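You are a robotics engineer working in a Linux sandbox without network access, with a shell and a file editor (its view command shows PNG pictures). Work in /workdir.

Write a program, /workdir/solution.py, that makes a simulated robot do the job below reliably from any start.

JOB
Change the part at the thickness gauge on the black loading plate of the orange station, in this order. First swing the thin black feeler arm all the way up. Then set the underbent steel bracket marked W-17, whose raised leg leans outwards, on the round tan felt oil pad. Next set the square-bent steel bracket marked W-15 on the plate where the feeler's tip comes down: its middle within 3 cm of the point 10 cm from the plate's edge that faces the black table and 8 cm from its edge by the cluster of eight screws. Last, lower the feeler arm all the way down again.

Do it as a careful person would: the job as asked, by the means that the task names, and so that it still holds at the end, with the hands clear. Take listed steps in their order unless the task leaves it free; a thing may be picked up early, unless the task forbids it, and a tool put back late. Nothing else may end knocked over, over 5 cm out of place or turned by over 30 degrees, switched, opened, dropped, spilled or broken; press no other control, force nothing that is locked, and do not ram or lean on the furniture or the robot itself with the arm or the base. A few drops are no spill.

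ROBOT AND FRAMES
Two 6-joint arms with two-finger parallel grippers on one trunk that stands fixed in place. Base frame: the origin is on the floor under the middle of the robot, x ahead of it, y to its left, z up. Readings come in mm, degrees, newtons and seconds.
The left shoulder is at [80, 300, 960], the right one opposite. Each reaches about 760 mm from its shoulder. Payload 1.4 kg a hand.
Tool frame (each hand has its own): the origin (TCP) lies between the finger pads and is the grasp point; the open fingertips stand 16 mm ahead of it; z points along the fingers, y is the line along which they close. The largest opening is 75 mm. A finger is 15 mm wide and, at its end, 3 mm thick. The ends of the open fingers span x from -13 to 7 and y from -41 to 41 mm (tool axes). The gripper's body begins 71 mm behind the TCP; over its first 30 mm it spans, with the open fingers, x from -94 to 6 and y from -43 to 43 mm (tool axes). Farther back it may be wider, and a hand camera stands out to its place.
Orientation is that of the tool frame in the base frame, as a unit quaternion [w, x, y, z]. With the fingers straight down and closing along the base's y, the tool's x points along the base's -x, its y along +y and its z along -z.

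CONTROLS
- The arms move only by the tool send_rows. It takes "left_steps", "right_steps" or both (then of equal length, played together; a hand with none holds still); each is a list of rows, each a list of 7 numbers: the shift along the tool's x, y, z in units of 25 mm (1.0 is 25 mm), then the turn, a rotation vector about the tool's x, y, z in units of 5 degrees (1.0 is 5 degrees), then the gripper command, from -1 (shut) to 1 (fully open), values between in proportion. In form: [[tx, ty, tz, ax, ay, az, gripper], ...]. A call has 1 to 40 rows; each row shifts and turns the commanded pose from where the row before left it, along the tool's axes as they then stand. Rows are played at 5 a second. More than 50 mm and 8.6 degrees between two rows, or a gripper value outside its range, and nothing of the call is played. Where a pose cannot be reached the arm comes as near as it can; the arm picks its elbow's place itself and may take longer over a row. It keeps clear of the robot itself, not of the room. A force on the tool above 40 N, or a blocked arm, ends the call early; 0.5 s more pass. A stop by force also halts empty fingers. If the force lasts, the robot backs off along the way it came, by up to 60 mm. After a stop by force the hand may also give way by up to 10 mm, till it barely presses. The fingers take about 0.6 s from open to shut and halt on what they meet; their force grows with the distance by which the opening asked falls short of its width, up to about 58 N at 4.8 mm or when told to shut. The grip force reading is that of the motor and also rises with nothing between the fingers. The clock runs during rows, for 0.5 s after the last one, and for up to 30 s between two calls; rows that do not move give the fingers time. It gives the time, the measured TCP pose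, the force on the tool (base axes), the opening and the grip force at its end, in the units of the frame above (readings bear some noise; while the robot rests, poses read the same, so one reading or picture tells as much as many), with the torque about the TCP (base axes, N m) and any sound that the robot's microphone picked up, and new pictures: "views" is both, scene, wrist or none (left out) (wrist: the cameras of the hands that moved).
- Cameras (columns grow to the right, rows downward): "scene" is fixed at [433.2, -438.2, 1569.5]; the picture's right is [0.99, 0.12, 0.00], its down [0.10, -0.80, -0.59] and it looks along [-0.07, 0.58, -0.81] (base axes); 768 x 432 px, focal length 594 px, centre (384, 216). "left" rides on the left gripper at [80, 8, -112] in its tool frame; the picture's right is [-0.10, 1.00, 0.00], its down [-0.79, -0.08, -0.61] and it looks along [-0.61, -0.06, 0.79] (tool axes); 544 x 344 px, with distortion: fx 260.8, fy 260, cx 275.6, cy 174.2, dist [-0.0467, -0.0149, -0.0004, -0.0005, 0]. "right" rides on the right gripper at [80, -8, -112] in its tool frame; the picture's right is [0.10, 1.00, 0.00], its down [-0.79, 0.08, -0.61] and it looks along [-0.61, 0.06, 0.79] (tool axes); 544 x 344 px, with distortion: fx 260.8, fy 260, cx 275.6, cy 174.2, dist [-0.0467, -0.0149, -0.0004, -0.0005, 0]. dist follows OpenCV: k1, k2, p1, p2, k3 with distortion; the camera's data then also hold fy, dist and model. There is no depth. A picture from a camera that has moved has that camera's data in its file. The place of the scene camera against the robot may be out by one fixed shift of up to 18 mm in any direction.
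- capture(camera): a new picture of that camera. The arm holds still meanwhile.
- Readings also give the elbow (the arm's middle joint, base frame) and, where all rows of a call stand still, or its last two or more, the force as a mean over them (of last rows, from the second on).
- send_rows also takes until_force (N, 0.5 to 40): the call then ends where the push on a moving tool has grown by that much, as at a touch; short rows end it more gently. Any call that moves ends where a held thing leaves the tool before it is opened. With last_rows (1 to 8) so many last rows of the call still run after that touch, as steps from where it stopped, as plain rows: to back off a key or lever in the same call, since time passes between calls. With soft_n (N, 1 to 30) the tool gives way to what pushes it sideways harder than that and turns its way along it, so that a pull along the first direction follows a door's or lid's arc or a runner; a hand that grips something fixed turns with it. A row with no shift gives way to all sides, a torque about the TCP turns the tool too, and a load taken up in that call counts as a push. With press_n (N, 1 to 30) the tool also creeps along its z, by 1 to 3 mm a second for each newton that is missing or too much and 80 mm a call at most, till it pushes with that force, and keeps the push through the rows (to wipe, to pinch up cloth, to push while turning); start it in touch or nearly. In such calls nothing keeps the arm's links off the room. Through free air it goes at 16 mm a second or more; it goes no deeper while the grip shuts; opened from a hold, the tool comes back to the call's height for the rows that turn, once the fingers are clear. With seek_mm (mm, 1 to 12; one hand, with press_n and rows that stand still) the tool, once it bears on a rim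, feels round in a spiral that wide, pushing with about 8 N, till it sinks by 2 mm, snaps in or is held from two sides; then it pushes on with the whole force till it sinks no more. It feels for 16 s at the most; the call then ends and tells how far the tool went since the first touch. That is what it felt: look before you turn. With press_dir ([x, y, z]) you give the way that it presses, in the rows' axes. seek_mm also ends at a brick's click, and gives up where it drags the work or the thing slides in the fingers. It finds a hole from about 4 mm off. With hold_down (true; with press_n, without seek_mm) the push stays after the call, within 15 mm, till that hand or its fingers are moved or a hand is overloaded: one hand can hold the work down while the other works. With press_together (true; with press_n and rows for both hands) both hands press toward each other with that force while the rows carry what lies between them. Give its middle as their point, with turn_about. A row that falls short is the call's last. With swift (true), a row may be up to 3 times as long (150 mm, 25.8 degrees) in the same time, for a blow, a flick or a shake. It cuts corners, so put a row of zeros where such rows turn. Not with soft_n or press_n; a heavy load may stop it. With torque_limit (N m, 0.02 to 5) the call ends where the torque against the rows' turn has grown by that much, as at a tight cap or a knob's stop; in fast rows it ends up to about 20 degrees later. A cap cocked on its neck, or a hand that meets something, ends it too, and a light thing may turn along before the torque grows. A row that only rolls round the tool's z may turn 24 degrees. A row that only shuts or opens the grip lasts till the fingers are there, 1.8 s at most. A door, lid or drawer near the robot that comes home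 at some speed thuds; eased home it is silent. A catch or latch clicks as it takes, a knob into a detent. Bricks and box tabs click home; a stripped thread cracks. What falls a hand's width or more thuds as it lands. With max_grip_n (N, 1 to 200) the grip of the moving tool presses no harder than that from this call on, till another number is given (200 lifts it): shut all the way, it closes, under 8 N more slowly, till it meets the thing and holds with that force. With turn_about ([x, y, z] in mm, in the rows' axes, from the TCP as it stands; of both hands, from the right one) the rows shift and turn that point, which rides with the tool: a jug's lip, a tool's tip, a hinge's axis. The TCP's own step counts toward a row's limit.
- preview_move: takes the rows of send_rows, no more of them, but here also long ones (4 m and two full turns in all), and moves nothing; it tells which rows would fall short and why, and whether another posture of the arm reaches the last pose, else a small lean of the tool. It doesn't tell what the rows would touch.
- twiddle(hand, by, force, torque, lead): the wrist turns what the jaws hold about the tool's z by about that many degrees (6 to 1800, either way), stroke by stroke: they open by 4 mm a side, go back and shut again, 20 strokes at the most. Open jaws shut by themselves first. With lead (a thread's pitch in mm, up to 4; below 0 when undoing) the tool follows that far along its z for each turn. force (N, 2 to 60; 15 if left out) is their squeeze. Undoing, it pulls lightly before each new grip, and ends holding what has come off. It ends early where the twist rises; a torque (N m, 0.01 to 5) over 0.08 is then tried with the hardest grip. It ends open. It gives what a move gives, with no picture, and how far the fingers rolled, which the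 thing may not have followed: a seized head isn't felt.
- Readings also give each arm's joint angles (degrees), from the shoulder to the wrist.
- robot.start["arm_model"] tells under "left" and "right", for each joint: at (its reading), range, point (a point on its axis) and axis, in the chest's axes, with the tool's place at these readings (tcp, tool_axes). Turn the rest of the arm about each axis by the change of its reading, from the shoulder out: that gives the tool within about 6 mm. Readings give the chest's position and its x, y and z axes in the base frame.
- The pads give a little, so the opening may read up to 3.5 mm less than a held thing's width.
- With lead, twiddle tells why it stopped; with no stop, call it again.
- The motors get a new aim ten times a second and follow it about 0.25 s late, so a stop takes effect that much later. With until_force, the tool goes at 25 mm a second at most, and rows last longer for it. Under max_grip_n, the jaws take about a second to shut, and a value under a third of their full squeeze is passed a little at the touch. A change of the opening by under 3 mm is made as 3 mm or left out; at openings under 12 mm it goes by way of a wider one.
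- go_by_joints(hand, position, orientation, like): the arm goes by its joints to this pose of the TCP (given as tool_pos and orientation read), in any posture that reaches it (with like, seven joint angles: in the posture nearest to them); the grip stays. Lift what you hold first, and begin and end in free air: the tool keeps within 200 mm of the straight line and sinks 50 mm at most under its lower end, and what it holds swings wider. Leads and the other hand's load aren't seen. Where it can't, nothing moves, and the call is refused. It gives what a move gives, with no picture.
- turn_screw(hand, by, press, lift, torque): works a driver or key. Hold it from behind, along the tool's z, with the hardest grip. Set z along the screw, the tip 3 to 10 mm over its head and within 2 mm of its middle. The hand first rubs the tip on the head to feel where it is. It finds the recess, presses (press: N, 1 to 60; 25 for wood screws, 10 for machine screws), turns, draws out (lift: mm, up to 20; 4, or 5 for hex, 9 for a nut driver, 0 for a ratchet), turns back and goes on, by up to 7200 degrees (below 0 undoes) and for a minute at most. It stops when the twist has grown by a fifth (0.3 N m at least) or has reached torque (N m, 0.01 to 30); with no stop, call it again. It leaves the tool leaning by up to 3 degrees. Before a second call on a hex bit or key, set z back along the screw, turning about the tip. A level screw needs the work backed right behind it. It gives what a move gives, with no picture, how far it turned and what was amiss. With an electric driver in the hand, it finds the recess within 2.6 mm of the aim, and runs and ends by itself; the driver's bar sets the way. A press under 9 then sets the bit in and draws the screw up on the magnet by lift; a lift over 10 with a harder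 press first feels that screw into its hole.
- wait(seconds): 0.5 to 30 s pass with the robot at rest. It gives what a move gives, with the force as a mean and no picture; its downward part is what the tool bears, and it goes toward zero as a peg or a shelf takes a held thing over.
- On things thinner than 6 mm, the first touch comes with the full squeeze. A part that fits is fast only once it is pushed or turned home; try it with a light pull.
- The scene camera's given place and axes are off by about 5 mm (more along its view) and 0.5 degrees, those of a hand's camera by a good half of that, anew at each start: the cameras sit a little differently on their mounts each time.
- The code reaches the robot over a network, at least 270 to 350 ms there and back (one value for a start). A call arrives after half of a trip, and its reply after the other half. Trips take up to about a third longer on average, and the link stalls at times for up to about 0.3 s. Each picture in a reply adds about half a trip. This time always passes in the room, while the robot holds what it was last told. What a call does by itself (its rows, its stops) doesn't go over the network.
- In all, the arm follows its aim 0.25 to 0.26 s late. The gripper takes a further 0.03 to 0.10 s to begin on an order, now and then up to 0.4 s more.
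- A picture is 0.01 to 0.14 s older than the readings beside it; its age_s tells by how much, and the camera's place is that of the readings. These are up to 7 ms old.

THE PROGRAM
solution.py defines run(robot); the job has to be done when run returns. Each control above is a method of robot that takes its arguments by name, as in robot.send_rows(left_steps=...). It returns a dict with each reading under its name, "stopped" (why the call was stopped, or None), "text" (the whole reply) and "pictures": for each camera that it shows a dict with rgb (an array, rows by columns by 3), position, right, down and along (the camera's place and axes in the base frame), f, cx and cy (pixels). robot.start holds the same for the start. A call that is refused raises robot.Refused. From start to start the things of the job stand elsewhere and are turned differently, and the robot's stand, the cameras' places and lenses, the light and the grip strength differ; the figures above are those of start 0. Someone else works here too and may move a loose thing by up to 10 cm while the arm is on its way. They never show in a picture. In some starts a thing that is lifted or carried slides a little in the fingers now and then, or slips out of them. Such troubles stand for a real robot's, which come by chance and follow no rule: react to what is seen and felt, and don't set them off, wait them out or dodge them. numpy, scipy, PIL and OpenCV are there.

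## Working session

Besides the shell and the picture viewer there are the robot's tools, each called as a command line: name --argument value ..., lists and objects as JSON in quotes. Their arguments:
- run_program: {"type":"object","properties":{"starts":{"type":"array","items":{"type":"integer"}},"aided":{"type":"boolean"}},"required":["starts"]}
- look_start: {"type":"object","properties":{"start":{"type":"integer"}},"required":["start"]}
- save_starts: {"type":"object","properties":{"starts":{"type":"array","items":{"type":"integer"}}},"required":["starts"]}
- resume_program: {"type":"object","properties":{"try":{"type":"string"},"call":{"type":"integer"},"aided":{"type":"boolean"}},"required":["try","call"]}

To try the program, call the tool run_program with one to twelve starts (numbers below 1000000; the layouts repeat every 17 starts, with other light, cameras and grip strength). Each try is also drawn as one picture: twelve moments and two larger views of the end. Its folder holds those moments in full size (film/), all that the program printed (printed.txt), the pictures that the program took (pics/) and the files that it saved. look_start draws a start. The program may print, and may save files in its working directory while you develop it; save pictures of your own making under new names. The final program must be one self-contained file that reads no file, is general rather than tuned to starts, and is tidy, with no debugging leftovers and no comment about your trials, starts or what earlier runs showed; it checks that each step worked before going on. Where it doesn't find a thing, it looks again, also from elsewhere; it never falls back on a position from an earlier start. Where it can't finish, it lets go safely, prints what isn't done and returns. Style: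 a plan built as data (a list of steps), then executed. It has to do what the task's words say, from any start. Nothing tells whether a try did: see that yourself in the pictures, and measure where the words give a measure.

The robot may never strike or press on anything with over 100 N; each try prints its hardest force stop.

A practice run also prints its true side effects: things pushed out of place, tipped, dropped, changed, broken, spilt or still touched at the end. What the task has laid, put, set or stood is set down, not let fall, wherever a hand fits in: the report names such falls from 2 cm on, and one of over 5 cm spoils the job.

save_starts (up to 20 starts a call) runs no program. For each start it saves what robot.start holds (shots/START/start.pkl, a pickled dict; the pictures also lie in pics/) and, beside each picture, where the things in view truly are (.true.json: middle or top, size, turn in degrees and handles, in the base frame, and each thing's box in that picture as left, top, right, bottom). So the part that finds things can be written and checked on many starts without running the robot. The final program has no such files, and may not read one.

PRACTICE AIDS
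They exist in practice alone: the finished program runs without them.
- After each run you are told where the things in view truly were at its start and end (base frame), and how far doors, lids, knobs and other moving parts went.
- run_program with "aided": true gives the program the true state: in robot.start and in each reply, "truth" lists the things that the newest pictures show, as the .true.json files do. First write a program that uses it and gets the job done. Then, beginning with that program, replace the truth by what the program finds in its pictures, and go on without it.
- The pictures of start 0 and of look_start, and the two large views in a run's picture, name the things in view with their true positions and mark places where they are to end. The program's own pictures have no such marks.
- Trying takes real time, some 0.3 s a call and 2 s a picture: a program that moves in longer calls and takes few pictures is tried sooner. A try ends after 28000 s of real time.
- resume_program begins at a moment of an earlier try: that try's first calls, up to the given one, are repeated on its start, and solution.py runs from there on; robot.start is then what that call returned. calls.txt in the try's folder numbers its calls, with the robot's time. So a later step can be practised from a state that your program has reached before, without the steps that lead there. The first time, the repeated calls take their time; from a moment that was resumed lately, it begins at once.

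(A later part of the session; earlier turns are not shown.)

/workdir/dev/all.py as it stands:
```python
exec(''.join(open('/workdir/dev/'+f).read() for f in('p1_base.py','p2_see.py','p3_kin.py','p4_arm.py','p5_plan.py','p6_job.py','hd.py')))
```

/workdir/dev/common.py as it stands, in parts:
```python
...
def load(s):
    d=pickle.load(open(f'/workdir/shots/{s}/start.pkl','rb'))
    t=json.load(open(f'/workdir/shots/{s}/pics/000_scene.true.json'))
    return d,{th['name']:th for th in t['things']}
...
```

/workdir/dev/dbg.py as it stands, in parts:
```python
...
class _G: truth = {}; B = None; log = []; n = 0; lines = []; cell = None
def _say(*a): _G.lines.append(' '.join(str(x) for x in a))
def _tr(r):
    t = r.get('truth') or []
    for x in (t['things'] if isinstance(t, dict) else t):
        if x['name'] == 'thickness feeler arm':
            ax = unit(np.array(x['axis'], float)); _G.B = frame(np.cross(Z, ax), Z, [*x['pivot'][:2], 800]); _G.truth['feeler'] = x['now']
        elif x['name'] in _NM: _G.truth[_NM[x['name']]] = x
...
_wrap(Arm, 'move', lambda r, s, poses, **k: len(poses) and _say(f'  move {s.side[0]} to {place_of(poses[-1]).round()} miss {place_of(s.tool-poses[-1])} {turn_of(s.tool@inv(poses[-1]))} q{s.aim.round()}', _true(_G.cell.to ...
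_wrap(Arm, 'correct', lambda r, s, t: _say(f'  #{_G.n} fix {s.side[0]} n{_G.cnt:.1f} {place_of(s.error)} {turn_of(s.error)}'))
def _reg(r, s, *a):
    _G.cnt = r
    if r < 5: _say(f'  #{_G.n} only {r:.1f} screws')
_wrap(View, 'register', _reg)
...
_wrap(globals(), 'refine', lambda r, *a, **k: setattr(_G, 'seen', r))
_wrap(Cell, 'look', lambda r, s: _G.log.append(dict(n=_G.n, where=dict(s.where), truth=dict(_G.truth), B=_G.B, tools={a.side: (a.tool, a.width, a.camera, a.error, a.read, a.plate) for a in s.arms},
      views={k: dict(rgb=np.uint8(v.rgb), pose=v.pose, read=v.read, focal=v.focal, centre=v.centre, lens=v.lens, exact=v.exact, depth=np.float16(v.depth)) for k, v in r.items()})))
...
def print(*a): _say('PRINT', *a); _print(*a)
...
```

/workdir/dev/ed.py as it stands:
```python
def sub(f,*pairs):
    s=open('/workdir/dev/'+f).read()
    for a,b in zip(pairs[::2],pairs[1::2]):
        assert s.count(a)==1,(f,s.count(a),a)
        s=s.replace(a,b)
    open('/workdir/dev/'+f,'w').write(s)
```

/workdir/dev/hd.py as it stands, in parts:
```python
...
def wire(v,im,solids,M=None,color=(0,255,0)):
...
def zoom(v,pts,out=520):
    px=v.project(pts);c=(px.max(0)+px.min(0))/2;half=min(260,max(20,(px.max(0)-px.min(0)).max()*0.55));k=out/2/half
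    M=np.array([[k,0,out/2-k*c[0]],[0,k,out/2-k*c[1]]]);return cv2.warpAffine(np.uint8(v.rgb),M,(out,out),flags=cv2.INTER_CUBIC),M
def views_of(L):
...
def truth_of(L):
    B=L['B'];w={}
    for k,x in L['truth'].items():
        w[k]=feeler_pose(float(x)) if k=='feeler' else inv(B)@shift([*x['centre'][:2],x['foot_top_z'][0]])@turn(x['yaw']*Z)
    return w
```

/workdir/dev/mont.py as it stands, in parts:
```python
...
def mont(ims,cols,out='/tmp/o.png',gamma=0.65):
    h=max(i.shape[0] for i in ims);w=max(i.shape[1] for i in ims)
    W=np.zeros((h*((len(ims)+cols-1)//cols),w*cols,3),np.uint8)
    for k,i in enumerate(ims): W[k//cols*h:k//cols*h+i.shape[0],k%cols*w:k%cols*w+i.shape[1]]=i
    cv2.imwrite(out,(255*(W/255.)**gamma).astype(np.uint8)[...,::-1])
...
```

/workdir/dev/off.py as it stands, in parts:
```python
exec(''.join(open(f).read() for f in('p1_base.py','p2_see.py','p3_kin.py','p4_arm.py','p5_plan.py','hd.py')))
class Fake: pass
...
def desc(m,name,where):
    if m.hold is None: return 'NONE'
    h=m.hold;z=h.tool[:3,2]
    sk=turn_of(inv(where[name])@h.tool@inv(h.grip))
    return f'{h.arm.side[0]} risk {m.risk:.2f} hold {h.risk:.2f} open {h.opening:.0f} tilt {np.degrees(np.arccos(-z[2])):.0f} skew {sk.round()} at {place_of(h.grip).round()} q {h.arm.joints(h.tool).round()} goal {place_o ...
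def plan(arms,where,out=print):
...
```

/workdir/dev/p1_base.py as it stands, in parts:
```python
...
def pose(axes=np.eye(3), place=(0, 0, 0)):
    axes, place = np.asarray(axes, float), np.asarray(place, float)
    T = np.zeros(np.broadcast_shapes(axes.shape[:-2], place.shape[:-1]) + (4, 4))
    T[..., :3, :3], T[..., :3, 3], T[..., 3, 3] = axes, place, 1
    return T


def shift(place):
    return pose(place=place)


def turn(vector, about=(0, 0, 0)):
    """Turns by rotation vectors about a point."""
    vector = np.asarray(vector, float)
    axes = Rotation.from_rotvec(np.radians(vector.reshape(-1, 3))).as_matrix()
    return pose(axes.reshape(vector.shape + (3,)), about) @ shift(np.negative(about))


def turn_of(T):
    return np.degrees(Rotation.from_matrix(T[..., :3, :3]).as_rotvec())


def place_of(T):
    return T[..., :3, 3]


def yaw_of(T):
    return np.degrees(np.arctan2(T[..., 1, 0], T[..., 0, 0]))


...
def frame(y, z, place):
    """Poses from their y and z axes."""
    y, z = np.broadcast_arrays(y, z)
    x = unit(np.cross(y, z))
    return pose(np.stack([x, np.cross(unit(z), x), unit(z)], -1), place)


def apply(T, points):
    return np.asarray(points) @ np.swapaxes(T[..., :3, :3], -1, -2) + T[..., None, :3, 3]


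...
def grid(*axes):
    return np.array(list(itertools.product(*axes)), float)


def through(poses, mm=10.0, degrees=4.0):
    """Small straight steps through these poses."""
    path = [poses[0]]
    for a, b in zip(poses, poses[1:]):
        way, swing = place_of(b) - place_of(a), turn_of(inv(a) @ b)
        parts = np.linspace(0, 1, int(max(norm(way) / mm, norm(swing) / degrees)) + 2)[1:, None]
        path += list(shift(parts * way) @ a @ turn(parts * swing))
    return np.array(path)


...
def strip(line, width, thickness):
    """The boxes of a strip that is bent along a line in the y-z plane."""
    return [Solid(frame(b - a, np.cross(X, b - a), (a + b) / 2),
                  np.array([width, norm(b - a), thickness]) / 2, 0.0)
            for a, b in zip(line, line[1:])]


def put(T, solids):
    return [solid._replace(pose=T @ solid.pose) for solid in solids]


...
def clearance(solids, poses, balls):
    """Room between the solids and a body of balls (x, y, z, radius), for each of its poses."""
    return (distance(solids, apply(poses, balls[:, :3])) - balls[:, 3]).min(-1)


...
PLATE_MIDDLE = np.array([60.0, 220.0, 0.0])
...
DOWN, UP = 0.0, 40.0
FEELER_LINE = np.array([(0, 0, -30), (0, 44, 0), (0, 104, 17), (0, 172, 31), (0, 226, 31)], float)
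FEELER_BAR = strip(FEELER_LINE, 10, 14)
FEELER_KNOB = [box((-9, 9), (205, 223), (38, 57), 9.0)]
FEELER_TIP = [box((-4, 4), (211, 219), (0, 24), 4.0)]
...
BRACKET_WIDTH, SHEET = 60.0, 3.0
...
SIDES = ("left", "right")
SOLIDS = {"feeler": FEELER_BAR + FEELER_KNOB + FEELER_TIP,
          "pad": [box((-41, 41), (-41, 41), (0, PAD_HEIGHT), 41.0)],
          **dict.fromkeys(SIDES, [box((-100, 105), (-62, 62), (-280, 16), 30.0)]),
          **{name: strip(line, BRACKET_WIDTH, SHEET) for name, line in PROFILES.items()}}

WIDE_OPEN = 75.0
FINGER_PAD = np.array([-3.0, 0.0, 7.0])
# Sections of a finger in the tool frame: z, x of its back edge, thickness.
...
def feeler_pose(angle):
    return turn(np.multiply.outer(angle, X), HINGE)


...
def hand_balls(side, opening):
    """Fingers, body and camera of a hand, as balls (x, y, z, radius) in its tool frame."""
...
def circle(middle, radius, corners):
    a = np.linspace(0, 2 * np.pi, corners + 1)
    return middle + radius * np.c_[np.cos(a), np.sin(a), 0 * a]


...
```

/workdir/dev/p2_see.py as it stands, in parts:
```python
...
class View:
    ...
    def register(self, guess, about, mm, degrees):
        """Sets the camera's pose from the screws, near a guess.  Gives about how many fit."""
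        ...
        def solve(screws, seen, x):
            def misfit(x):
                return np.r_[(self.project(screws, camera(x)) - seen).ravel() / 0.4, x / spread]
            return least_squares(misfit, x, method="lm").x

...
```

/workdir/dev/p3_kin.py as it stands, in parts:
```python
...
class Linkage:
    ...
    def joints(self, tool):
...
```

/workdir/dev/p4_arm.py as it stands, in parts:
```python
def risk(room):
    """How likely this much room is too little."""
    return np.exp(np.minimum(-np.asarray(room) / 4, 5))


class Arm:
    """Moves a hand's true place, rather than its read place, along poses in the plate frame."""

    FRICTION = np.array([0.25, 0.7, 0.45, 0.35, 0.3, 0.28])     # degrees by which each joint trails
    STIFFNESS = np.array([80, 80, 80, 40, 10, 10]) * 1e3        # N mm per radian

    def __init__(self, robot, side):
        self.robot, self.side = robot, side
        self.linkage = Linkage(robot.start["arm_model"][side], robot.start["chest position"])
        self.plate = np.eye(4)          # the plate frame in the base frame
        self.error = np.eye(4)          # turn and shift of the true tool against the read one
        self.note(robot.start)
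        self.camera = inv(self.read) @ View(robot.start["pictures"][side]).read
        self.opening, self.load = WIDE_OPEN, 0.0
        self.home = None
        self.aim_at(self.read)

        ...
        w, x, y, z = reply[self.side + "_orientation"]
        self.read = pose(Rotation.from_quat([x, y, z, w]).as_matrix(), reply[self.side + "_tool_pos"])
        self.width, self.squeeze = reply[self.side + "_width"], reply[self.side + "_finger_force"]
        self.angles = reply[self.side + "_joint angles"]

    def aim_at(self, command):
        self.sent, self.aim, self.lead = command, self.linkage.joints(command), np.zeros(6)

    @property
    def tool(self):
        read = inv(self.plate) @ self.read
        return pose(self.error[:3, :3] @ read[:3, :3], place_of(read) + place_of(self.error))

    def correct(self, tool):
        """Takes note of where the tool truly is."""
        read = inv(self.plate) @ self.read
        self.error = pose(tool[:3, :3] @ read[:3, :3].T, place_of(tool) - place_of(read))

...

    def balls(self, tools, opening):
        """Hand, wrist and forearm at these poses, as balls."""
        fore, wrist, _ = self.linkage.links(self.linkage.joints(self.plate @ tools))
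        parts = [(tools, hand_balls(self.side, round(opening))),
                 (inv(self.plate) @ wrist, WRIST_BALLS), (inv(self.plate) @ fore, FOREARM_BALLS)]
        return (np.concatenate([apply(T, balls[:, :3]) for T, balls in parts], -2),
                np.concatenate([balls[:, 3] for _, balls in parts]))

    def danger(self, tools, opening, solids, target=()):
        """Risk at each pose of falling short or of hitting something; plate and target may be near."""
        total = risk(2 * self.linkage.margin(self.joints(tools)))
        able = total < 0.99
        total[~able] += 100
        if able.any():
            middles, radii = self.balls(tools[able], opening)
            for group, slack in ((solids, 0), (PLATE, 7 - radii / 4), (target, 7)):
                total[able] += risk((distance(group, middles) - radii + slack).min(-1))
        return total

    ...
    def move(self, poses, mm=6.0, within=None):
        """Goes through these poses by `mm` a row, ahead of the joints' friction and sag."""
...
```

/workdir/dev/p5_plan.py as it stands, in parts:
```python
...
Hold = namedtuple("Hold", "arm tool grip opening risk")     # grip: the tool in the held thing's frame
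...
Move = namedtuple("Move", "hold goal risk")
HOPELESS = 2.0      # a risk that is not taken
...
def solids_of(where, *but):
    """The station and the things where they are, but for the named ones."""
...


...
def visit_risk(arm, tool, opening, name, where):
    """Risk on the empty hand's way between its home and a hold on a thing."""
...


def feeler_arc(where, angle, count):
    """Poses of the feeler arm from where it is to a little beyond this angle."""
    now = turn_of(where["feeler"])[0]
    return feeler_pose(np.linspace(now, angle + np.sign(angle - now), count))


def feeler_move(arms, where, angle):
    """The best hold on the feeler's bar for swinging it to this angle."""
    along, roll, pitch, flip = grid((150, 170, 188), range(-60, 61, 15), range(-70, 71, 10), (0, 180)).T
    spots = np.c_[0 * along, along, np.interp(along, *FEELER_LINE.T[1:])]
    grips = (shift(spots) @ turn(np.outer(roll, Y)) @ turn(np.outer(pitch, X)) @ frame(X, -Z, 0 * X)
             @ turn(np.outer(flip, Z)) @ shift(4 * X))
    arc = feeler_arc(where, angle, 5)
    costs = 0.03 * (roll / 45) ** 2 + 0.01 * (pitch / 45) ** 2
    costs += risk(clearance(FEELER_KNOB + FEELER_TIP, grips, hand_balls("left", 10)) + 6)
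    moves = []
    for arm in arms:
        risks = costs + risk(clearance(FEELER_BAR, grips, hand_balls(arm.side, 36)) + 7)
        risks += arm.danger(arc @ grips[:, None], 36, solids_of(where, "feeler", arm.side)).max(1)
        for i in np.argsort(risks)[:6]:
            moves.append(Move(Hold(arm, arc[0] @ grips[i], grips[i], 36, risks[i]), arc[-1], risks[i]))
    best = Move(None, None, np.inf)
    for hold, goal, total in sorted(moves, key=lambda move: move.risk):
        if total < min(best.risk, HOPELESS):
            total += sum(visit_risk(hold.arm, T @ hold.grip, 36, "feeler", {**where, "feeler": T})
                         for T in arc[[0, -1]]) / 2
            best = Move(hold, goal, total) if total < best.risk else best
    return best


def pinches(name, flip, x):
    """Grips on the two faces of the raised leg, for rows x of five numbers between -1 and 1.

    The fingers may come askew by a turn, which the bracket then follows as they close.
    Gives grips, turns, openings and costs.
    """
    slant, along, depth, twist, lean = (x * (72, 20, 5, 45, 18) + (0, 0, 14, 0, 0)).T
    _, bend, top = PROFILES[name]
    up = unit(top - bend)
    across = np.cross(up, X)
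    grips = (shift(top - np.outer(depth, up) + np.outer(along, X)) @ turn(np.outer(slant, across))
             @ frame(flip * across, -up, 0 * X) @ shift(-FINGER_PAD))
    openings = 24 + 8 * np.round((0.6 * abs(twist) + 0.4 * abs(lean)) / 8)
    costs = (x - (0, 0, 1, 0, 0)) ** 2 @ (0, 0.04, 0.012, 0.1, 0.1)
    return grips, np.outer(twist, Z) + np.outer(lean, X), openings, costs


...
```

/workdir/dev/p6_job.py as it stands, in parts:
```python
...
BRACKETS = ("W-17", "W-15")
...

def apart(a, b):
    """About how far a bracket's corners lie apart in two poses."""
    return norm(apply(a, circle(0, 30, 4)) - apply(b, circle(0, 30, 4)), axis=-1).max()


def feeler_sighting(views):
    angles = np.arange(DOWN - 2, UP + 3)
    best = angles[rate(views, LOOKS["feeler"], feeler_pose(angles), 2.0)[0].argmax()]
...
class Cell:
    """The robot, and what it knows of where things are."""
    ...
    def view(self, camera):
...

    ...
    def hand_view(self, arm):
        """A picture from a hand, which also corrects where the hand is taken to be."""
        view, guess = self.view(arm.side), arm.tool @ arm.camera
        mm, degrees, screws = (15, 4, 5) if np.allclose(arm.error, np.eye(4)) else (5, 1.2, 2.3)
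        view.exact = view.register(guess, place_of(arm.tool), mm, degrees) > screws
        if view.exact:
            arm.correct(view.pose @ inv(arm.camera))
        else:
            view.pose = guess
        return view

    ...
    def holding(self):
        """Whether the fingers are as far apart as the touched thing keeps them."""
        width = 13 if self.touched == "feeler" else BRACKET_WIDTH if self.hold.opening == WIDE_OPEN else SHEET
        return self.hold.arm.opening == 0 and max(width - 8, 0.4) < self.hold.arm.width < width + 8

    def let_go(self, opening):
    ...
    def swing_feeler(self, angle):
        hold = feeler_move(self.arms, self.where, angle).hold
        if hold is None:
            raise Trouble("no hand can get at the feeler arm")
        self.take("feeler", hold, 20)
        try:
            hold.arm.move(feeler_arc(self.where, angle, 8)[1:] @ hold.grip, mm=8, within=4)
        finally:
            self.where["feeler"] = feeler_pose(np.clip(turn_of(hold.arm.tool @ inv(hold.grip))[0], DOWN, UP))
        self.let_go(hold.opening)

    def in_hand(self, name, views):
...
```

View /tmp/o.png

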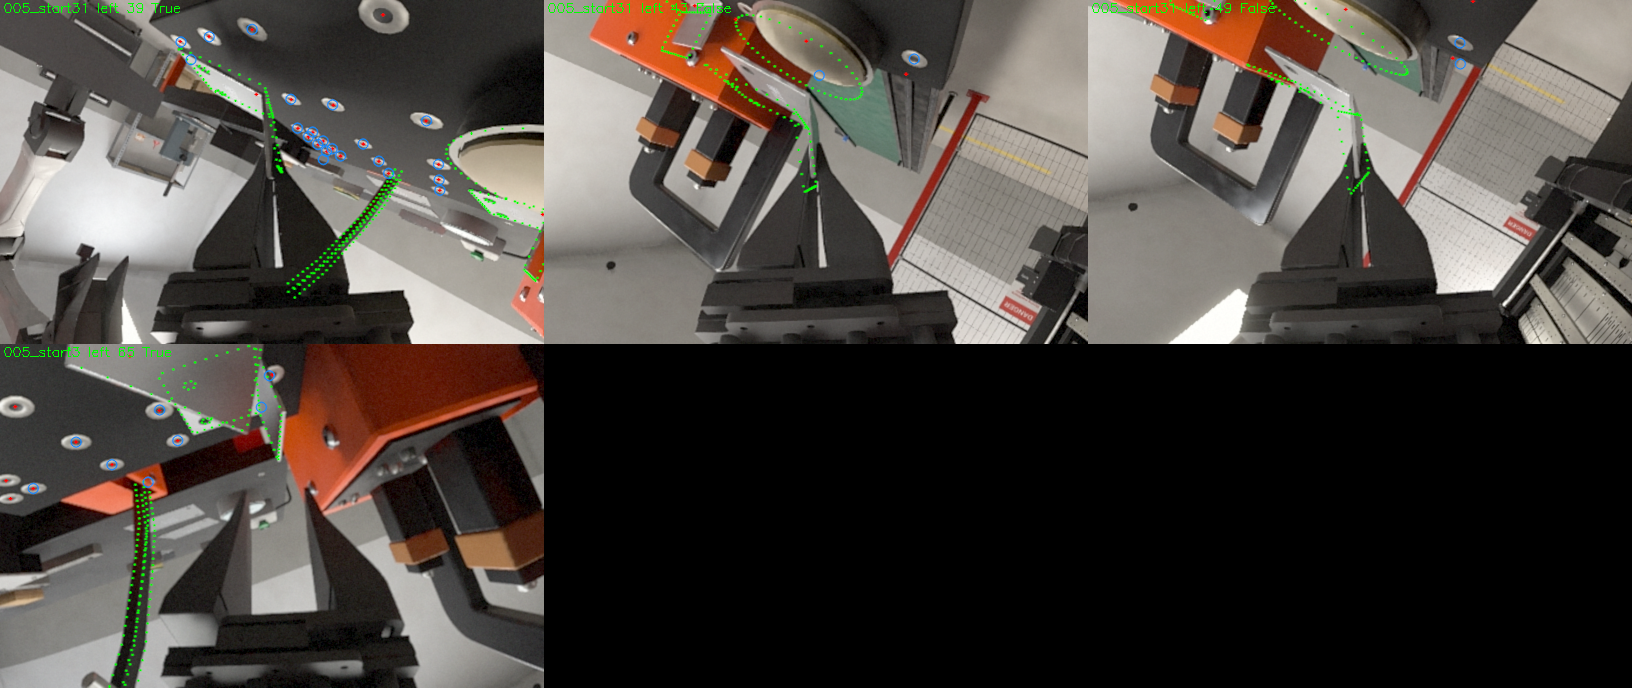

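```bash
cd /workdir/dev && cat > t16.py <<'EOF'
exec(open('all.py').read())
import glob,os
data=[]
if os.path.exists('/tmp/err.pkl') and len(sys.argv)==1: data=pickle.load(open('/tmp/err.pkl','rb'))
else:
  for f in sorted(glob.glob('../runs/*/log.pkl')):
    log=pickle.load(open(f,'rb'))
    for h in SIDES:
        seq=[]
        for L in log:
            tool,w,cam,err,read,plate=L['tools'][h]
            if L['views'][h]['exact'] and (not seq or apart(seq[-1][0],read)>8): seq.append((read,plate@tool,w<5 or 55<w<62))
        if len(seq)>2: data.append((f,h,seq))
  pickle.dump(data,open('/tmp/err.pkl','wb'))
def feats(lk,read,loaded):
    q=lk.joints(read);T0=lk.tool(q);Ts=lk.tool(q+np.eye(6))
    J=np.c_[place_of(Ts-T0),turn_of(Ts@inv(T0))].T
    Ts=turn(np.eye(3),(500,0,800))@read
    Bm=np.c_[np.eye(6,3),np.c_[place_of(Ts-read),np.eye(3)].T]
    Ts=np.r_[read@shift(np.eye(3)),read@turn(np.eye(3))]
    C=np.c_[place_of(Ts-read),turn_of(Ts@inv(read))].T
    G=J[:,1:4]*J[2,1:4]/10
    return J,Bm,C,G,G.sum(1,keepdims=True)*loaded
def test(sj,sb,sr,sc,scr,sg,sl,nm,nd,keep,show=False):
    E=[];E0=[]
    for f,h,seq in data:
        lk=ARMS[h].linkage;P=np.diag(np.r_[[sj]*6,[sb]*3,[sr]*3,[sc]*3,[scr]*3,[sg]*3,sl]**2+1e-9);x=np.zeros(len(P));res=None
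        for read,true,loaded in seq:
            H=np.hstack(feats(lk,read,loaded));y=np.r_[place_of(true-read),turn_of(true@inv(read))]
            if res is not None and place_of(true)[2]<1000: E.append(y-H@x-keep*res);E0.append(y-ylast)
            K=P@H.T@inv(H@P@H.T+np.diag([nm]*3+[nd]*3)**2);x=x+K@(y-H@x);P=P-K@H@P;res=y-H@x;ylast=y
    e=norm(np.array(E)[:,:3],axis=1);r=norm(np.array(E)[:,3:],axis=1);e0=norm(np.array(E0)[:,:3],axis=1);r0=norm(np.array(E0)[:,3:],axis=1)
    if show: print('last-error: n',len(e0),np.percentile(e0,[50,90,100]),np.percentile(r0,[50,90,100]))
    print((sj,sb,sr,sc,scr,sg,sl,nm,nd,keep),np.percentile(e,[50,90,100]),np.percentile(r,[50,90,100]),'rms %.2f'%np.sqrt(np.mean(e**2)))
test(1.5,10,0,0,0,0,0,1,.3,0,True)
for a in [(1.5,10,0,0,0,0,0,1,.3,1),(1,10,0,0,0,0,0,1,.3,1),(.6,10,0,0,0,0,0,1,.3,1),(1,10,.5,0,0,0,0,1,.3,1),(1,10,.3,1,.5,0,0,1,.3,1),(.6,10,.3,1,1.5,0,0,1,.3,1),(1,10,.3,1,.5,.5,0,1,.3,1),(1,10,.3,1,.5,.5,.1,1,.3,1),(1,10,.3,1,.5,.5,.1,1,.3,0),(1,10,.3,1,.5,.5,.1,.5,.15,1),(1,10,0,0,0,.5,0,1,.3,1)]: test(*a)
EOF
python3 t16.py x
```

```text
Traceback (most recent call last):
  File "/workdir/dev/t16.py", line 11, in <module>
    tool,w,cam,err,read,plate=L['tools'][h]
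                              ~^^^^^^^^^
KeyError: 'tools'
```

```bash
cd /workdir/dev && sed -i "s#'../runs/\*/log.pkl'#'../runs/*/log.pkl'))[1:]:#; s#\[1:\]:)):#[1:]:#" t16.py && grep -n "glob.glob" t16.py && python3 t16.py x
```

```text
6:  for f in sorted(glob.glob('../runs/*/log.pkl'))[1:]:
last-error: n 84 [ 3.9  8.1 11.4] [0.6 1.7 2.5]
(1.5, 10, 0, 0, 0, 0, 0, 1, 0.3, 0) [ 2.5  6.5 14.2] [0.4 0.7 1.4] rms 4.55
(1.5, 10, 0, 0, 0, 0, 0, 1, 0.3, 1) [ 2.7  6.5 14.1] [0.4 0.9 1.7] rms 4.60
(1, 10, 0, 0, 0, 0, 0, 1, 0.3, 1) [ 2.7  6.2 13.9] [0.4 0.9 1.6] rms 4.36
(0.6, 10, 0, 0, 0, 0, 0, 1, 0.3, 1) [ 2.9  5.9 13.6] [0.4 0.9 1.6] rms 4.24
(1, 10, 0.5, 0, 0, 0, 0, 1, 0.3, 1) [ 2.3  6.3 15. ] [0.4 0.8 1.1] rms 4.50
(1, 10, 0.3, 1, 0.5, 0, 0, 1, 0.3, 1) [ 2.4  5.8 14. ] [0.4 0.8 1.3] rms 4.24
(0.6, 10, 0.3, 1, 1.5, 0, 0, 1, 0.3, 1) [ 2.4  5.8 11.5] [0.5 1.6 2.7] rms 3.77
(1, 10, 0.3, 1, 0.5, 0.5, 0, 1, 0.3, 1) [ 2.3  6.  14. ] [0.3 0.7 1.3] rms 4.23
(1, 10, 0.3, 1, 0.5, 0.5, 0.1, 1, 0.3, 1) [ 2.2  6.  14. ] [0.3 0.8 1.3] rms 4.22
(1, 10, 0.3, 1, 0.5, 0.5, 0.1, 1, 0.3, 0) [ 2.3  6.1 14.1] [0.3 0.7 1.2] rms 4.19
(1, 10, 0.3, 1, 0.5, 0.5, 0.1, 0.5, 0.15, 1) [ 2.1  6.  14.1] [0.3 0.7 1.3] rms 4.24
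(1, 10, 0, 0, 0, 0.5, 0, 1, 0.3, 1) [ 2.6  6.4 13.9] [0.3 0.9 1.6] rms 4.33
```

```bash
cd /workdir/dev && python3 - <<'EOF'
s=open('t16.py').read()
s=s[:s.index("test(1.5,10,0,0,0,0,0,1,.3,0,True)")]
s=s.replace("for read,true,loaded in seq:\n            H","for k,(read,true,loaded) in enumerate(seq):\n            H").replace("if res is not None and","if k>1 and")
s+='''
test(1.5,10,0,0,0,0,0,1,.3,0,True)
for a in [(1,10,0,0,0,0,0,1,.3,1),(1,10,.5,0,0,0,0,1,.3,1),(1,10,.5,3,0,0,0,1,.3,1),(1,10,.5,3,.3,0,0,1,.3,1),(1,10,.5,3,.3,.5,0,1,.3,1),(1,10,.5,3,.3,.5,.1,1,.3,1),(1,10,.5,3,.3,.5,.1,1,.3,0),(1,10,.5,3,.3,1,.1,.5,.15,0),(1,10,.5,6,.3,.5,.1,1,.3,0)]: test(*a)
for f,h,seq in data:
    if len(seq)<7: continue
    lk=ARMS[h].linkage;pr=np.r_[[1.5]*6,[10]*3,[.5]*3,[4]*3,[.3]*3,[.5]*3,.1]
    H=np.vstack([np.hstack(feats(lk,r,l)) for r,t,l in seq])*pr;y=np.concatenate([np.r_[place_of(t-r),turn_of(t@inv(r))] for r,t,l in seq]);w=np.tile([1,1,1,4,4,4],len(seq))
    x=np.linalg.solve((H.T*w*w)@H+np.eye(len(pr)),(H.T*w*w)@y);print(f[8:-8],h[0],len(seq),(x*pr).round(1),(y-H@x).reshape(-1,6).std(0).round(1))
'''
open('t16.py','w').write(s)
EOF
python3 t16.py
```

```text
last-error: n 66 [ 3.4  8.1 11.4] [0.6 1.7 2.5]
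(1.5, 10, 0, 0, 0, 0, 0, 1, 0.3, 0) [1.9 4.5 6.7] [0.4 0.7 1.2] rms 2.77
(1, 10, 0, 0, 0, 0, 0, 1, 0.3, 1) [2.2 4.7 7. ] [0.4 0.9 1.6] rms 2.87
(1, 10, 0.5, 0, 0, 0, 0, 1, 0.3, 1) [2.  4.1 7.3] [0.4 0.7 1.1] rms 2.64
(1, 10, 0.5, 3, 0, 0, 0, 1, 0.3, 1) [2.  4.4 7.5] [0.4 0.8 1. ] rms 2.77
(1, 10, 0.5, 3, 0.3, 0, 0, 1, 0.3, 1) [2.  4.8 6.9] [0.3 0.7 1. ] rms 2.80
(1, 10, 0.5, 3, 0.3, 0.5, 0, 1, 0.3, 1) [1.8 4.5 6.3] [0.3 0.7 1. ] rms 2.67
(1, 10, 0.5, 3, 0.3, 0.5, 0.1, 1, 0.3, 1) [1.8 4.5 6.3] [0.3 0.7 1. ] rms 2.65
(1, 10, 0.5, 3, 0.3, 0.5, 0.1, 1, 0.3, 0) [1.6 4.4 6.1] [0.3 0.6 0.8] rms 2.60
(1, 10, 0.5, 3, 0.3, 1, 0.1, 0.5, 0.15, 0) [1.6 4.3 6.3] [0.3 0.6 0.8] rms 2.53
(1, 10, 0.5, 6, 0.3, 0.5, 0.1, 1, 0.3, 0) [1.6 5.  7.5] [0.3 0.6 0.8] rms 2.93
003_start8 l 9 [-0.6 -0.3 -0.5  4.7  1.6 -0.2 21.4 -0.  -2.8  0.4 -0.2 -0.3  0.1  0.5  0.5 -0.2 -0.1 -0.  -0.6  0.2 -0.  -0. ] [0.6 0.8 0.4 0.1 0.1 0.1]
004_start1 l 16 [  0.3  -0.3  -0.4   1.6  -0.3  -2.2   7.4 -18.4   1.1   0.1  -0.3   0.3   2.5  -0.5  -0.8  -0.    0.1  -0.1  -0.6   0.1  -0.1  -0.1] [0.4 0.5 0.5 0.1 0.1 0.1]
004_start1 r 7 [  0.4  -0.3   0.    1.8  -0.8  -2.1   9.8 -21.5  -1.   -0.5  -0.3   0.6  -0.5  -0.1  -1.5   0.2  -0.   -0.1  -0.2  -0.   -0.1   0. ] [0.4 0.6 0.4 0.1 0.  0. ]
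004_start10 l 8 [ 0.  -0.1 -0.2  0.2  1.2  2.1 -5.6  0.6  2.2 -0.1 -0.1  0.1  1.5  0.3 -1.4 -0.  -0.   0.1 -0.3 -0.1 -0.2  0. ] [0.1 0.4 0.1 0.1 0.1 0.1]
004_start14 l 7 [ -0.4  -0.   -0.9  -1.9  -0.6  -0.5 -27.2  12.3   3.3   0.2  -0.4   0.1  -0.4   1.3   0.7  -0.   -0.3  -0.   -0.6  -0.   -0.   -0.1] [0.3 0.6 0.3 0.1 0.  0.1]
004_start14 r 8 [  0.3  -0.3  -0.8   2.   -0.9  -1.1 -11.5   4.6  -2.7  -0.4  -0.2  -0.2  -0.2   0.7  -1.4  -0.2  -0.2  -0.   -0.6  -0.   -0.2  -0.1] [0.5 0.6 0.3 0.1 0.1 0.2]
004_start7 r 9 [ -0.4  -0.6  -0.3  -1.2   1.1   1.7 -11.  -13.5  -0.6  -0.5   0.    0.1   0.2   0.6  -1.1   0.1  -0.3   0.1  -0.7  -0.1  -0.1  -0. ] [0.6 0.5 0.4 0.1 0.1 0.1]
005_start0 r 13 [ 0.4 -0.5 -0.8  1.7  1.  -0.4 14.8  2.2 -3.  -0.5 -0.2  0.2 -0.5 -0.3 -0.2  0.   0.2 -0.  -0.7  0.  -0.2 -0. ] [0.6 0.8 0.6 0.1 0.1 0.1]
005_start10 l 11 [ 0.2  0.1 -0.3  0.3  0.9  2.3 -6.5  1.5  0.8  0.2 -0.2  0.1 -0.1  0.  -1.3 -0.  -0.1  0.1 -0.2  0.  -0.   0. ] [0.1 0.2 0.2 0.1 0.  0.1]
005_start16 l 11 [ 0.7  0.6 -0.6 -2.1 -1.4 -2.  -3.3  2.4  5.6 -0.  -1.   0.1 -0.9 -0.8 -3.4 -0.1 -0.2 -0.1 -0.   0.   0.   0. ] [0.1 0.1 0.1 0.1 0.1 0. ]
005_start2 l 10 [ -0.4  -0.2  -0.7  -3.    0.6  -1.2 -19.7   1.4   0.6   0.1  -0.2   0.2   1.2  -0.3  -2.1   0.    0.2  -0.   -0.6   0.1  -0.1  -0. ] [0.6 0.9 0.2 0.1 0.1 0.2]
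005_start3 l 14 [ 1.2 -0.1 -0.4 -0.6 -2.3 -1.2 -2.9  1.1  0.4  0.4 -0.4  0.2 -0.8 -0.6 -0.9  0.2  0.2 -0.  -0.6  0.1  0.  -0.1] [0.5 0.5 0.3 0.1 0.1 0.1]
005_start31 l 8 [ -0.   -0.2  -0.5  -2.8  -0.5  -0.1 -14.7  -0.6   1.9   0.4  -0.2   0.2   1.2   0.5  -1.2  -0.   -0.1  -0.   -0.6  -0.   -0.4  -0.1] [0.6 0.9 0.4 0.1 0.2 0.1]
005_start31 r 8 [-0.2 -0.3 -0.5  1.6 -0.8 -1.4  1.6 -3.7  1.4 -0.2 -0.2  0.1  2.1  0.  -0.  -0.1 -0.  -0.1 -0.7 -0.1 -0.2 -0.1] [0.6 0.6 0.3 0.1 0.1 0.1]
```

```bash
cd /workdir/dev && cat > t17.py <<'EOF'
exec(open('all.py').read())
data=pickle.load(open('/tmp/err.pkl','rb'))
def run(name,sag,mean,sd,tool=0.001,wl=1):
    E=[];F=[];R=[];C=[]
    pr=np.r_[14,14,4,.4,.4,.4,.5,.5,.5,2,1.5,1.5,[tool]*3,sd];mu=np.r_[np.zeros(15),mean]
    for f,h,seq in data:
        lk=ARMS[h].linkage;x=mu.copy()
        def model(x,q): return shift(x[:3])@turn(x[3:6],(500,0,800))@lk.tool(q+x[6:12]+sag(x[15:],np.radians(q)))@shift(x[12:15])
        Q=np.array([lk.joints(s[0]) for s in seq]);T=np.array([s[1] for s in seq])
        def res(x,k): 
            M=model(x,Q[:k]);return np.c_[place_of(M-T[:k]),turn_of(M@inv(T[:k]))]
        for k in range(1,len(seq)+1):
            if k>1 and T[k-1,2,3]<1000: (E if k>2 else F).append(res(x,k)[-1])
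            w=np.r_[np.ones(k-1),wl][:,None]
            x=least_squares(lambda x:np.r_[(w*res(x,k)/(.8,.8,.8,.15,.15,.15)).ravel(),(x-mu)/pr],x,method='lm').x
            R.append(res(x,k)[-1])
        if len(seq)>6: C.append(x[6:])
    p=lambda E,s:np.percentile(norm(np.array(E)[:,s],axis=1),[50,90,100])
    print(name,'first',p(F,slice(0,3)),'later',p(E,slice(0,3)),p(E,slice(3,6)),'post',p(R,slice(0,3)),'mean',(np.mean(C,0)*10).round(),flush=True)
e=np.eye(6)
s1=lambda c,q:c[0]*np.sin(q[:,1:2])*e[1]
s2=lambda c,q:c[0]*np.sin(q[:,1:2])*e[1]+c[1]*np.sin(q[:,1:3].sum(1,keepdims=True))*(e[1]+e[2])+c[2]*np.sin(q[:,1:4].sum(1,keepdims=True))*e[3]
run('none',s1,[0],[.001]);run('s1',s1,[0],[.5]);run('s1m',s1,[.4],[.1]);run('s1mt',s1,[.4],[.1],1.);run('s1mw',s1,[.4],[.1],wl=2);run('s2',s2,[0.4,0,0],[.3,.3,.3]);
EOF
python3 t17.py
```

```text
none first [4.1 5.5 6.4] later [2.  3.6 6.6] [0.4 0.6 0.8] post [0.8 1.7 3.3] mean [ 2.  4. -8.  1. -1. -4.  0.  0. -0.  0.]
s1 first [4.  5.5 6.4] later [1.4 2.9 6.3] [0.3 0.6 0.9] post [0.6 1.3 3. ] mean [ 1. -0. -3.  1. -0. -4.  0.  0. -0.  4.]
s1m first [3.  5.2 6.6] later [1.4 2.8 6.3] [0.3 0.6 0.8] post [0.6 1.4 3. ] mean [ 1. -0. -4.  1. -0. -4.  0.  0. -0.  4.]
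s1mt first [3.1 5.2 6.6] later [1.4 2.7 5.5] [0.3 0.6 0.8] post [0.5 1.1 1.7] mean [ 1. -0. -3.  1. -0. -5.  4.  1. -5.  4.]
s1mw first [3.  5.2 6.6] later [1.3 2.8 6.6] [0.3 0.6 0.9] post [0.3 0.7 2. ] mean [ 1. -0. -4.  1. -0. -4.  0.  0. -0.  4.]
s2 first [3.2 5.5 6.6] later [1.4 2.8 6.2] [0.3 0.6 0.9] post [0.5 1.3 2.4] mean [ 1.  1. -2.  1. -0. -5.  0.  0. -0.  5. -2.  2.]
```

```bash
cd /workdir/dev && python3 - <<'EOF'
from ed import sub
s=open('p4_arm.py').read()
a=s.index("    @property\n    def tool(self):");b=s.index("    def balls(self")
s=s[:a]+'''    def tool_at(self, joints, flaws):
        """Where the tool truly is at these joint readings."""
        true = joints + flaws[6:] + self.DROOP * np.sin(np.radians(joints))
        return self.misplacement(flaws) @ inv(self.plate) @ self.linkage.tool(true)

    @staticmethod
    def misplacement(flaws):
        return shift(flaws[:3]) @ turn(flaws[3:6], PLATE_MIDDLE)

    @property
    def tool(self):
        return self.tool_at(self.linkage.joints(self.read), self.flaws)

    def joints(self, tools):
        """The joint readings at which the tool truly has these poses."""
        true = self.linkage.joints(self.plate @ inv(self.misplacement(self.flaws)) @ tools)
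        return true - self.flaws[6:] - self.DROOP * np.sin(np.radians(true))

    def correct(self, tool, weight):
        """Takes note of where the tool truly is, and fits the arm's flaws to all such notes."""
        self.fixes = [fix for fix in self.fixes if apart(fix[1], tool) > 25]
        self.fixes.append((self.linkage.joints(self.read), tool, weight))
        joints, tools, weights = map(np.array, zip(*self.fixes))
        weights[-1] *= 2

        def misfit(flaws):
            model = self.tool_at(joints, flaws)
            errors = np.c_[place_of(model - tools) / 0.8, turn_of(model @ inv(tools)) / 0.15]
            return np.r_[(errors * weights[:, None]).ravel(), flaws / self.FLAWS]

        self.flaws = least_squares(misfit, self.flaws, method="lm").x

'''+s[b:]
open('p4_arm.py','w').write(s)
sub('p4_arm.py',
'''        self.error = np.eye(4)          # turn and shift of the true tool against the read one
''','''        self.flaws, self.fixes = np.zeros(12), []
''',
'''# N mm per radian
''','''# N mm per radian
    DROOP = np.array([0, 0.45, 0, 0, 0, 0])                     # degrees, unseen by the motors
    # Usual size of the flaws: shift and turn of the plate frame, and the offset of each joint.
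    FLAWS = np.array([14, 14, 4, 0.4, 0.4, 0.4, 0.5, 0.5, 0.5, 2, 1.5, 1.5])
''',
"able = total < 0.99","able = total < 0.8")
sub('p6_job.py',
'''def apart(a, b):
    """About how far a bracket's corners lie apart in two poses."""
    return norm(apply(a, circle(0, 30, 4)) - apply(b, circle(0, 30, 4)), axis=-1).max()


''','',
'''        mm, degrees, screws = (15, 4, 5) if np.allclose(arm.error, np.eye(4)) else (5, 1.2, 2.3)
        view.exact = view.register(guess, place_of(arm.tool), mm, degrees) > screws
        if view.exact:
            arm.correct(view.pose @ inv(arm.camera))
        else:
            view.pose = guess
''','''        mm, degrees, needed = (4, 0.8, 2.3) if arm.fixes else (15, 4, 5)
        screws = view.register(guess, place_of(arm.tool), mm, degrees)
        if screws > needed:
            arm.correct(view.pose @ inv(arm.camera), min(screws / 10, 1.0))
        else:
            view.pose, view.exact = guess, False
''')
sub('p1_base.py','''def through(''','''def apart(a, b):
    """About how far the corners of a thing of a bracket's size lie apart in two poses."""
    corners = grid((-25, 25), (-25, 25), [0])
    return norm(apply(a, corners) - apply(b, corners), axis=-1).max()


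def through(''')
s=open('p5_plan.py').read()
a=s.index("def feeler_arc(");b=s.index("def pinches(")
s=s[:a]+'''def feeler_move(arms, where, angle):
    """The best hold on the feeler's bar, and the tool's way for swinging it a little past this angle.

    Fingers that lie flat on the bar's sides need not turn with it all the way: it pivots in them.
    """
    options = grid((150, 170, 188), range(-45, 46, 15), range(-70, 71, 10), (0, 180), (0, 0.4, 0.8))
    along, roll, pitch, flip, pivot = options[options[:, 1] * options[:, 4] == 0].T
    spots = np.c_[0 * along, along, np.interp(along, *FEELER_LINE.T[1:])]
    grips = (shift(spots) @ turn(np.outer(roll, Y)) @ turn(np.outer(pitch, X)) @ frame(X, -Z, 0 * X)
             @ turn(np.outer(flip, Z)) @ shift((4, 0, -2)))
    now = turn_of(where["feeler"])[0]
    swings = np.linspace(0, angle - now + np.sign(angle - now), 6)
    arc = feeler_pose(now + swings)
    ways = arc @ turn(-np.outer(pivot, swings)[..., None] * X, spots[:, None]) @ grips[:, None]
    costs = 0.08 * (roll / 45) ** 2 + 0.01 * (pitch / 45) ** 2 + 0.05 * pivot
    costs += risk(clearance(FEELER_KNOB + FEELER_TIP, inv(arc) @ ways, hand_balls("left", 10)).min(1) + 6)
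    costs += risk(clearance(FEELER_BAR, grips, hand_balls("left", FEELER_OPEN)) + 7)
    moves = []
    for arm in arms:
        risks = costs + arm.danger(ways, FEELER_OPEN, solids_of(where, "feeler", arm.side)).max(1)
        moves += [Move(Hold(arm, ways[i, 0], grips[i], FEELER_OPEN, risks[i]), ways[i, 1:], risks[i])
                  for i in np.argsort(risks)[:6]]
    best = Move(None, None, np.inf)
    for hold, way, total in sorted(moves, key=lambda move: move.risk):
        if total < min(best.risk, HOPELESS):
            total += sum(visit_risk(hold.arm, tool, FEELER_OPEN, "feeler", {**where, "feeler": T})
                         for tool, T in ((hold.tool, arc[0]), (way[-1], arc[-1]))) / 2
            best = Move(hold, way, total) if total < best.risk else best
    return best


'''+s[b:]
open('p5_plan.py','w').write(s)
sub('p1_base.py',"WIDE_OPEN = 75.0\n","WIDE_OPEN, FEELER_OPEN = 75.0, 36.0\n","strip(FEELER_LINE, 10, 14)","strip(FEELER_LINE, 10, 18)")
sub('p6_job.py',
'''        hold = feeler_move(self.arms, self.where, angle).hold
''','''        hold, way, _ = feeler_move(self.arms, self.where, angle)
''',
'''        try:
            hold.arm.move(feeler_arc(self.where, angle, 8)[1:] @ hold.grip, mm=8, within=4)
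        finally:
            self.where["feeler"] = feeler_pose(np.clip(turn_of(hold.arm.tool @ inv(hold.grip))[0], DOWN, UP))
''','''        try:
            hold.arm.move(way, mm=8, within=4)
        finally:
            poses = feeler_pose(np.linspace(DOWN, UP, 41))
            self.where["feeler"] = poses[norm(place_of(poses @ hold.grip - hold.arm.tool), axis=1).argmin()]
''',
'''        width = 13 if self.touched == "feeler" else BRACKET_WIDTH if self.hold.opening == WIDE_OPEN else SHEET
        return self.hold.arm.opening == 0 and max(width - 8, 0.4) < self.hold.arm.width < width + 8
''','''        least, most = {FEELER_OPEN: (5, 28), WIDE_OPEN: (53, 66)}.get(self.hold.opening, (0.4, 7))
        return self.hold.arm.opening == 0 and least < self.hold.arm.width < most
''')
sub('dbg.py',"lambda r, s, t: _say(f'  #{_G.n} fix {s.side[0]} n{_G.cnt:.1f} {place_of(s.error)} {turn_of(s.error)}'))",
"lambda r, s, t, w: (apart(t, s.home) > 40 or len(s.fixes) == 1 and apart(t, _G.before) > 4) and _say(f'  #{_G.n} fix {s.side[0]} n{_G.cnt:.1f} jump {place_of(t-_G.before)} {norm(turn_of(t@inv(_G.before))):.1f} rest {norm(place_of(t-s.tool)):.1f}'))\n_hv = Cell.hand_view\ndef _hv2(s, arm):\n    _G.before = arm.tool\n    return _hv(s, arm)\nCell.hand_view = _hv2",
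"a.camera, a.error,","a.camera, a.flaws,","if r < 5: _say","if r <= 2.3: _say",
"dict(n=_G.n, where=dict(s.where),","dict(n=_G.n, touched=s.touched, hold=s.hold and (s.hold.arm.side, s.hold.grip, s.hold.opening), where=dict(s.where),")
sub('off.py',"goal {place_of(m.goal)[:2].round()} {yaw_of(m.goal):.0f}'","'+(f'goal {place_of(m.goal)[:2].round()} {yaw_of(m.goal):.0f}' if name!='feeler' else f'end {h.arm.joints(m.goal[-1]).round()} roll {np.degrees(np.arccos(abs(h.grip[0,1]))):.0f} turn {norm(turn_of(m.goal[-1]@inv(h.tool))):.0f}')")
EOF
bash build.sh dbg.py; python3 off.py 10 16 1 8 | grep -E "up|down" | cut -c1-200
cat > t18.py <<'EOF'
exec(open('all.py').read())
ims=[]
for arg in sys.argv[1:]:
    run,*ns=arg.split(':')
    for L in pickle.load(open(f'../runs/{run}/log.pkl','rb')):
        if str(L['n']) not in ns: continue
        n=[n for n in BRACKETS if n not in L['where']][0];T=truth_of(L)[n]
        for k,v in views_of(L).items():
            im,M=zoom(v,apply(T,grid((-50,50),(-50,50),(-10,50))),400)
            m=cv2.warpAffine(np.uint8(v.depth<9e3),M,(400,400));cv2.drawContours(im,cv2.findContours(m,cv2.RETR_LIST,cv2.CHAIN_APPROX_NONE)[0],-1,(0,0,255),1);ims.append(im)
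mont(ims,3)
EOF
python3 t18.py 005_start31:43 005_start3:71
```

```text
1314 ../solution.py
  up   l risk 0.45 hold 0.28 open 36 tilt 63 skew [ 0.  0. -0.] at [  1. 154.  25.] q [-16.  29. 122. -25.  40.  27.] end [-11.  50.  41.  76.  30.  26.] roll 45 turn 41 0.6s
  down l risk 0.39 hold 0.33 open 36 tilt 10 skew [-0.  0.  0.] at [  0. 174.  29.] q [ 1. 53. 24. 92. -0.  1.] end [  1.  18. 112.  16.  -1.   1.] roll 0 turn 25 7.4s
  up   l risk 0.46 hold 0.40 open 36 tilt 20 skew [0. 0. 0.] at [  0. 174.  31.] q [-6. 26. 93. 41.  2. -6.] end [-5. 52. 26. 90.  1. -5.] roll 0 turn 8 0.2s
  down l risk 0.38 hold 0.32 open 36 tilt 10 skew [-0.  0.  0.] at [  0. 174.  29.] q [-5. 54. 22. 93.  1. -5.] end [ -8.  15. 128. -14.   6.  -5.] roll 0 turn 41 9.5s
  up   r risk 0.21 hold 0.17 open 36 tilt 46 skew [-0. -0.  0.] at [ -1. 174.  31.] q [23. 39. 89.  6.  6. 74.] end [ 6. 55. 42. 55. 44. 83.] roll 45 turn 41 0.2s
  down r risk 0.29 hold 0.24 open 36 tilt 38 skew [ 0. -0.  0.] at [  0. 174.  30.] q [11. 44. 55. 49. 20. 89.] end [ 31.  38.  95.  -4. -20.  79.] roll 45 turn 41 5.4s
  up   r risk 0.12 hold 0.10 open 36 tilt 36 skew [ 0. -0.  0.] at [ -0. 174.  31.] q [ 33.  31.  95.  22. -14.  79.] end [10. 45. 50. 69. 30. 75.] roll 30 turn 41 0.5s
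  down r risk 0.17 hold 0.14 open 36 tilt 33 skew [ 0. -0.  0.] at [ -0. 174.  31.] q [11. 44. 52. 68. 29. 75.] end [ 33.  31.  95.  21. -15.  79.] roll 30 turn 41 9.1s
```

View /tmp/o.png

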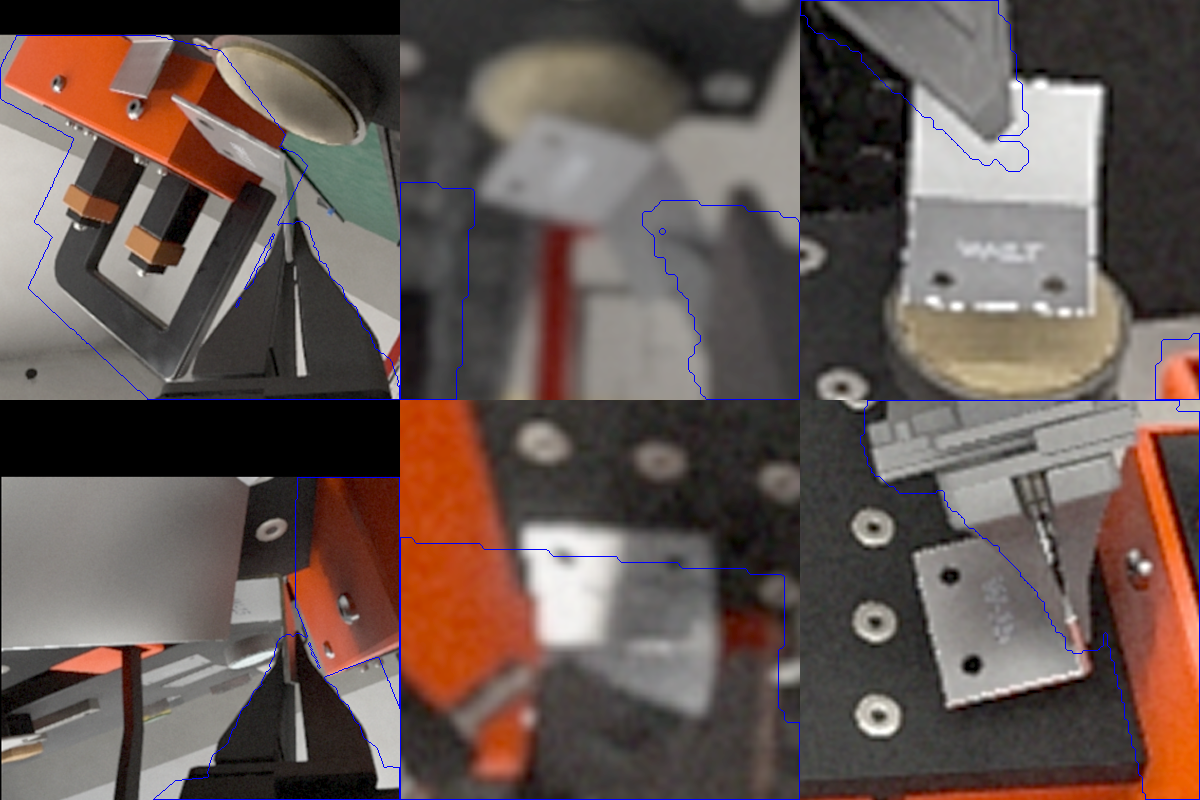

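```bash
cd /workdir/dev && python3 - <<'EOF'
exec(open('all.py').read())
d,T=common.load(10);R,o=common.frame(T);B=pose(R,o);print(T['thickness feeler arm'])
ims=[]
for run,n,cam in (('004_start10',23,'left'),('005_start16',17,'left'),('005_start0',17,'right'),('004_start14',107,'right')):
    L=[L for L in pickle.load(open(f'../runs/{run}/log.pkl','rb')) if L['n']>=n][0];v=views_of(L)[cam];F=truth_of(L)['feeler']
    im,M=zoom(v,apply(F,grid((-15,15),(140,235),(0,60))),450);im2=im.copy();wire(v,im2,put(F,SOLIDS['feeler']),M);ims.append(np.vstack([im,im2]))
mont(ims,4,gamma=0.5)
EOF
```

```text
{'name': 'thickness feeler arm', 'centre': [516.0, 308.0, 808.0], 'handles': [[430.0, 308.0, 832.0]], 'moves': 'turns', 'axis': [0.0, 1.0, 0.0], 'pivot': [630.0, 308.0, 765.0], 'now': -0.0, 'shut_open': [0.0, 40.0], 'box': [452, 206, 543, 274]}
```

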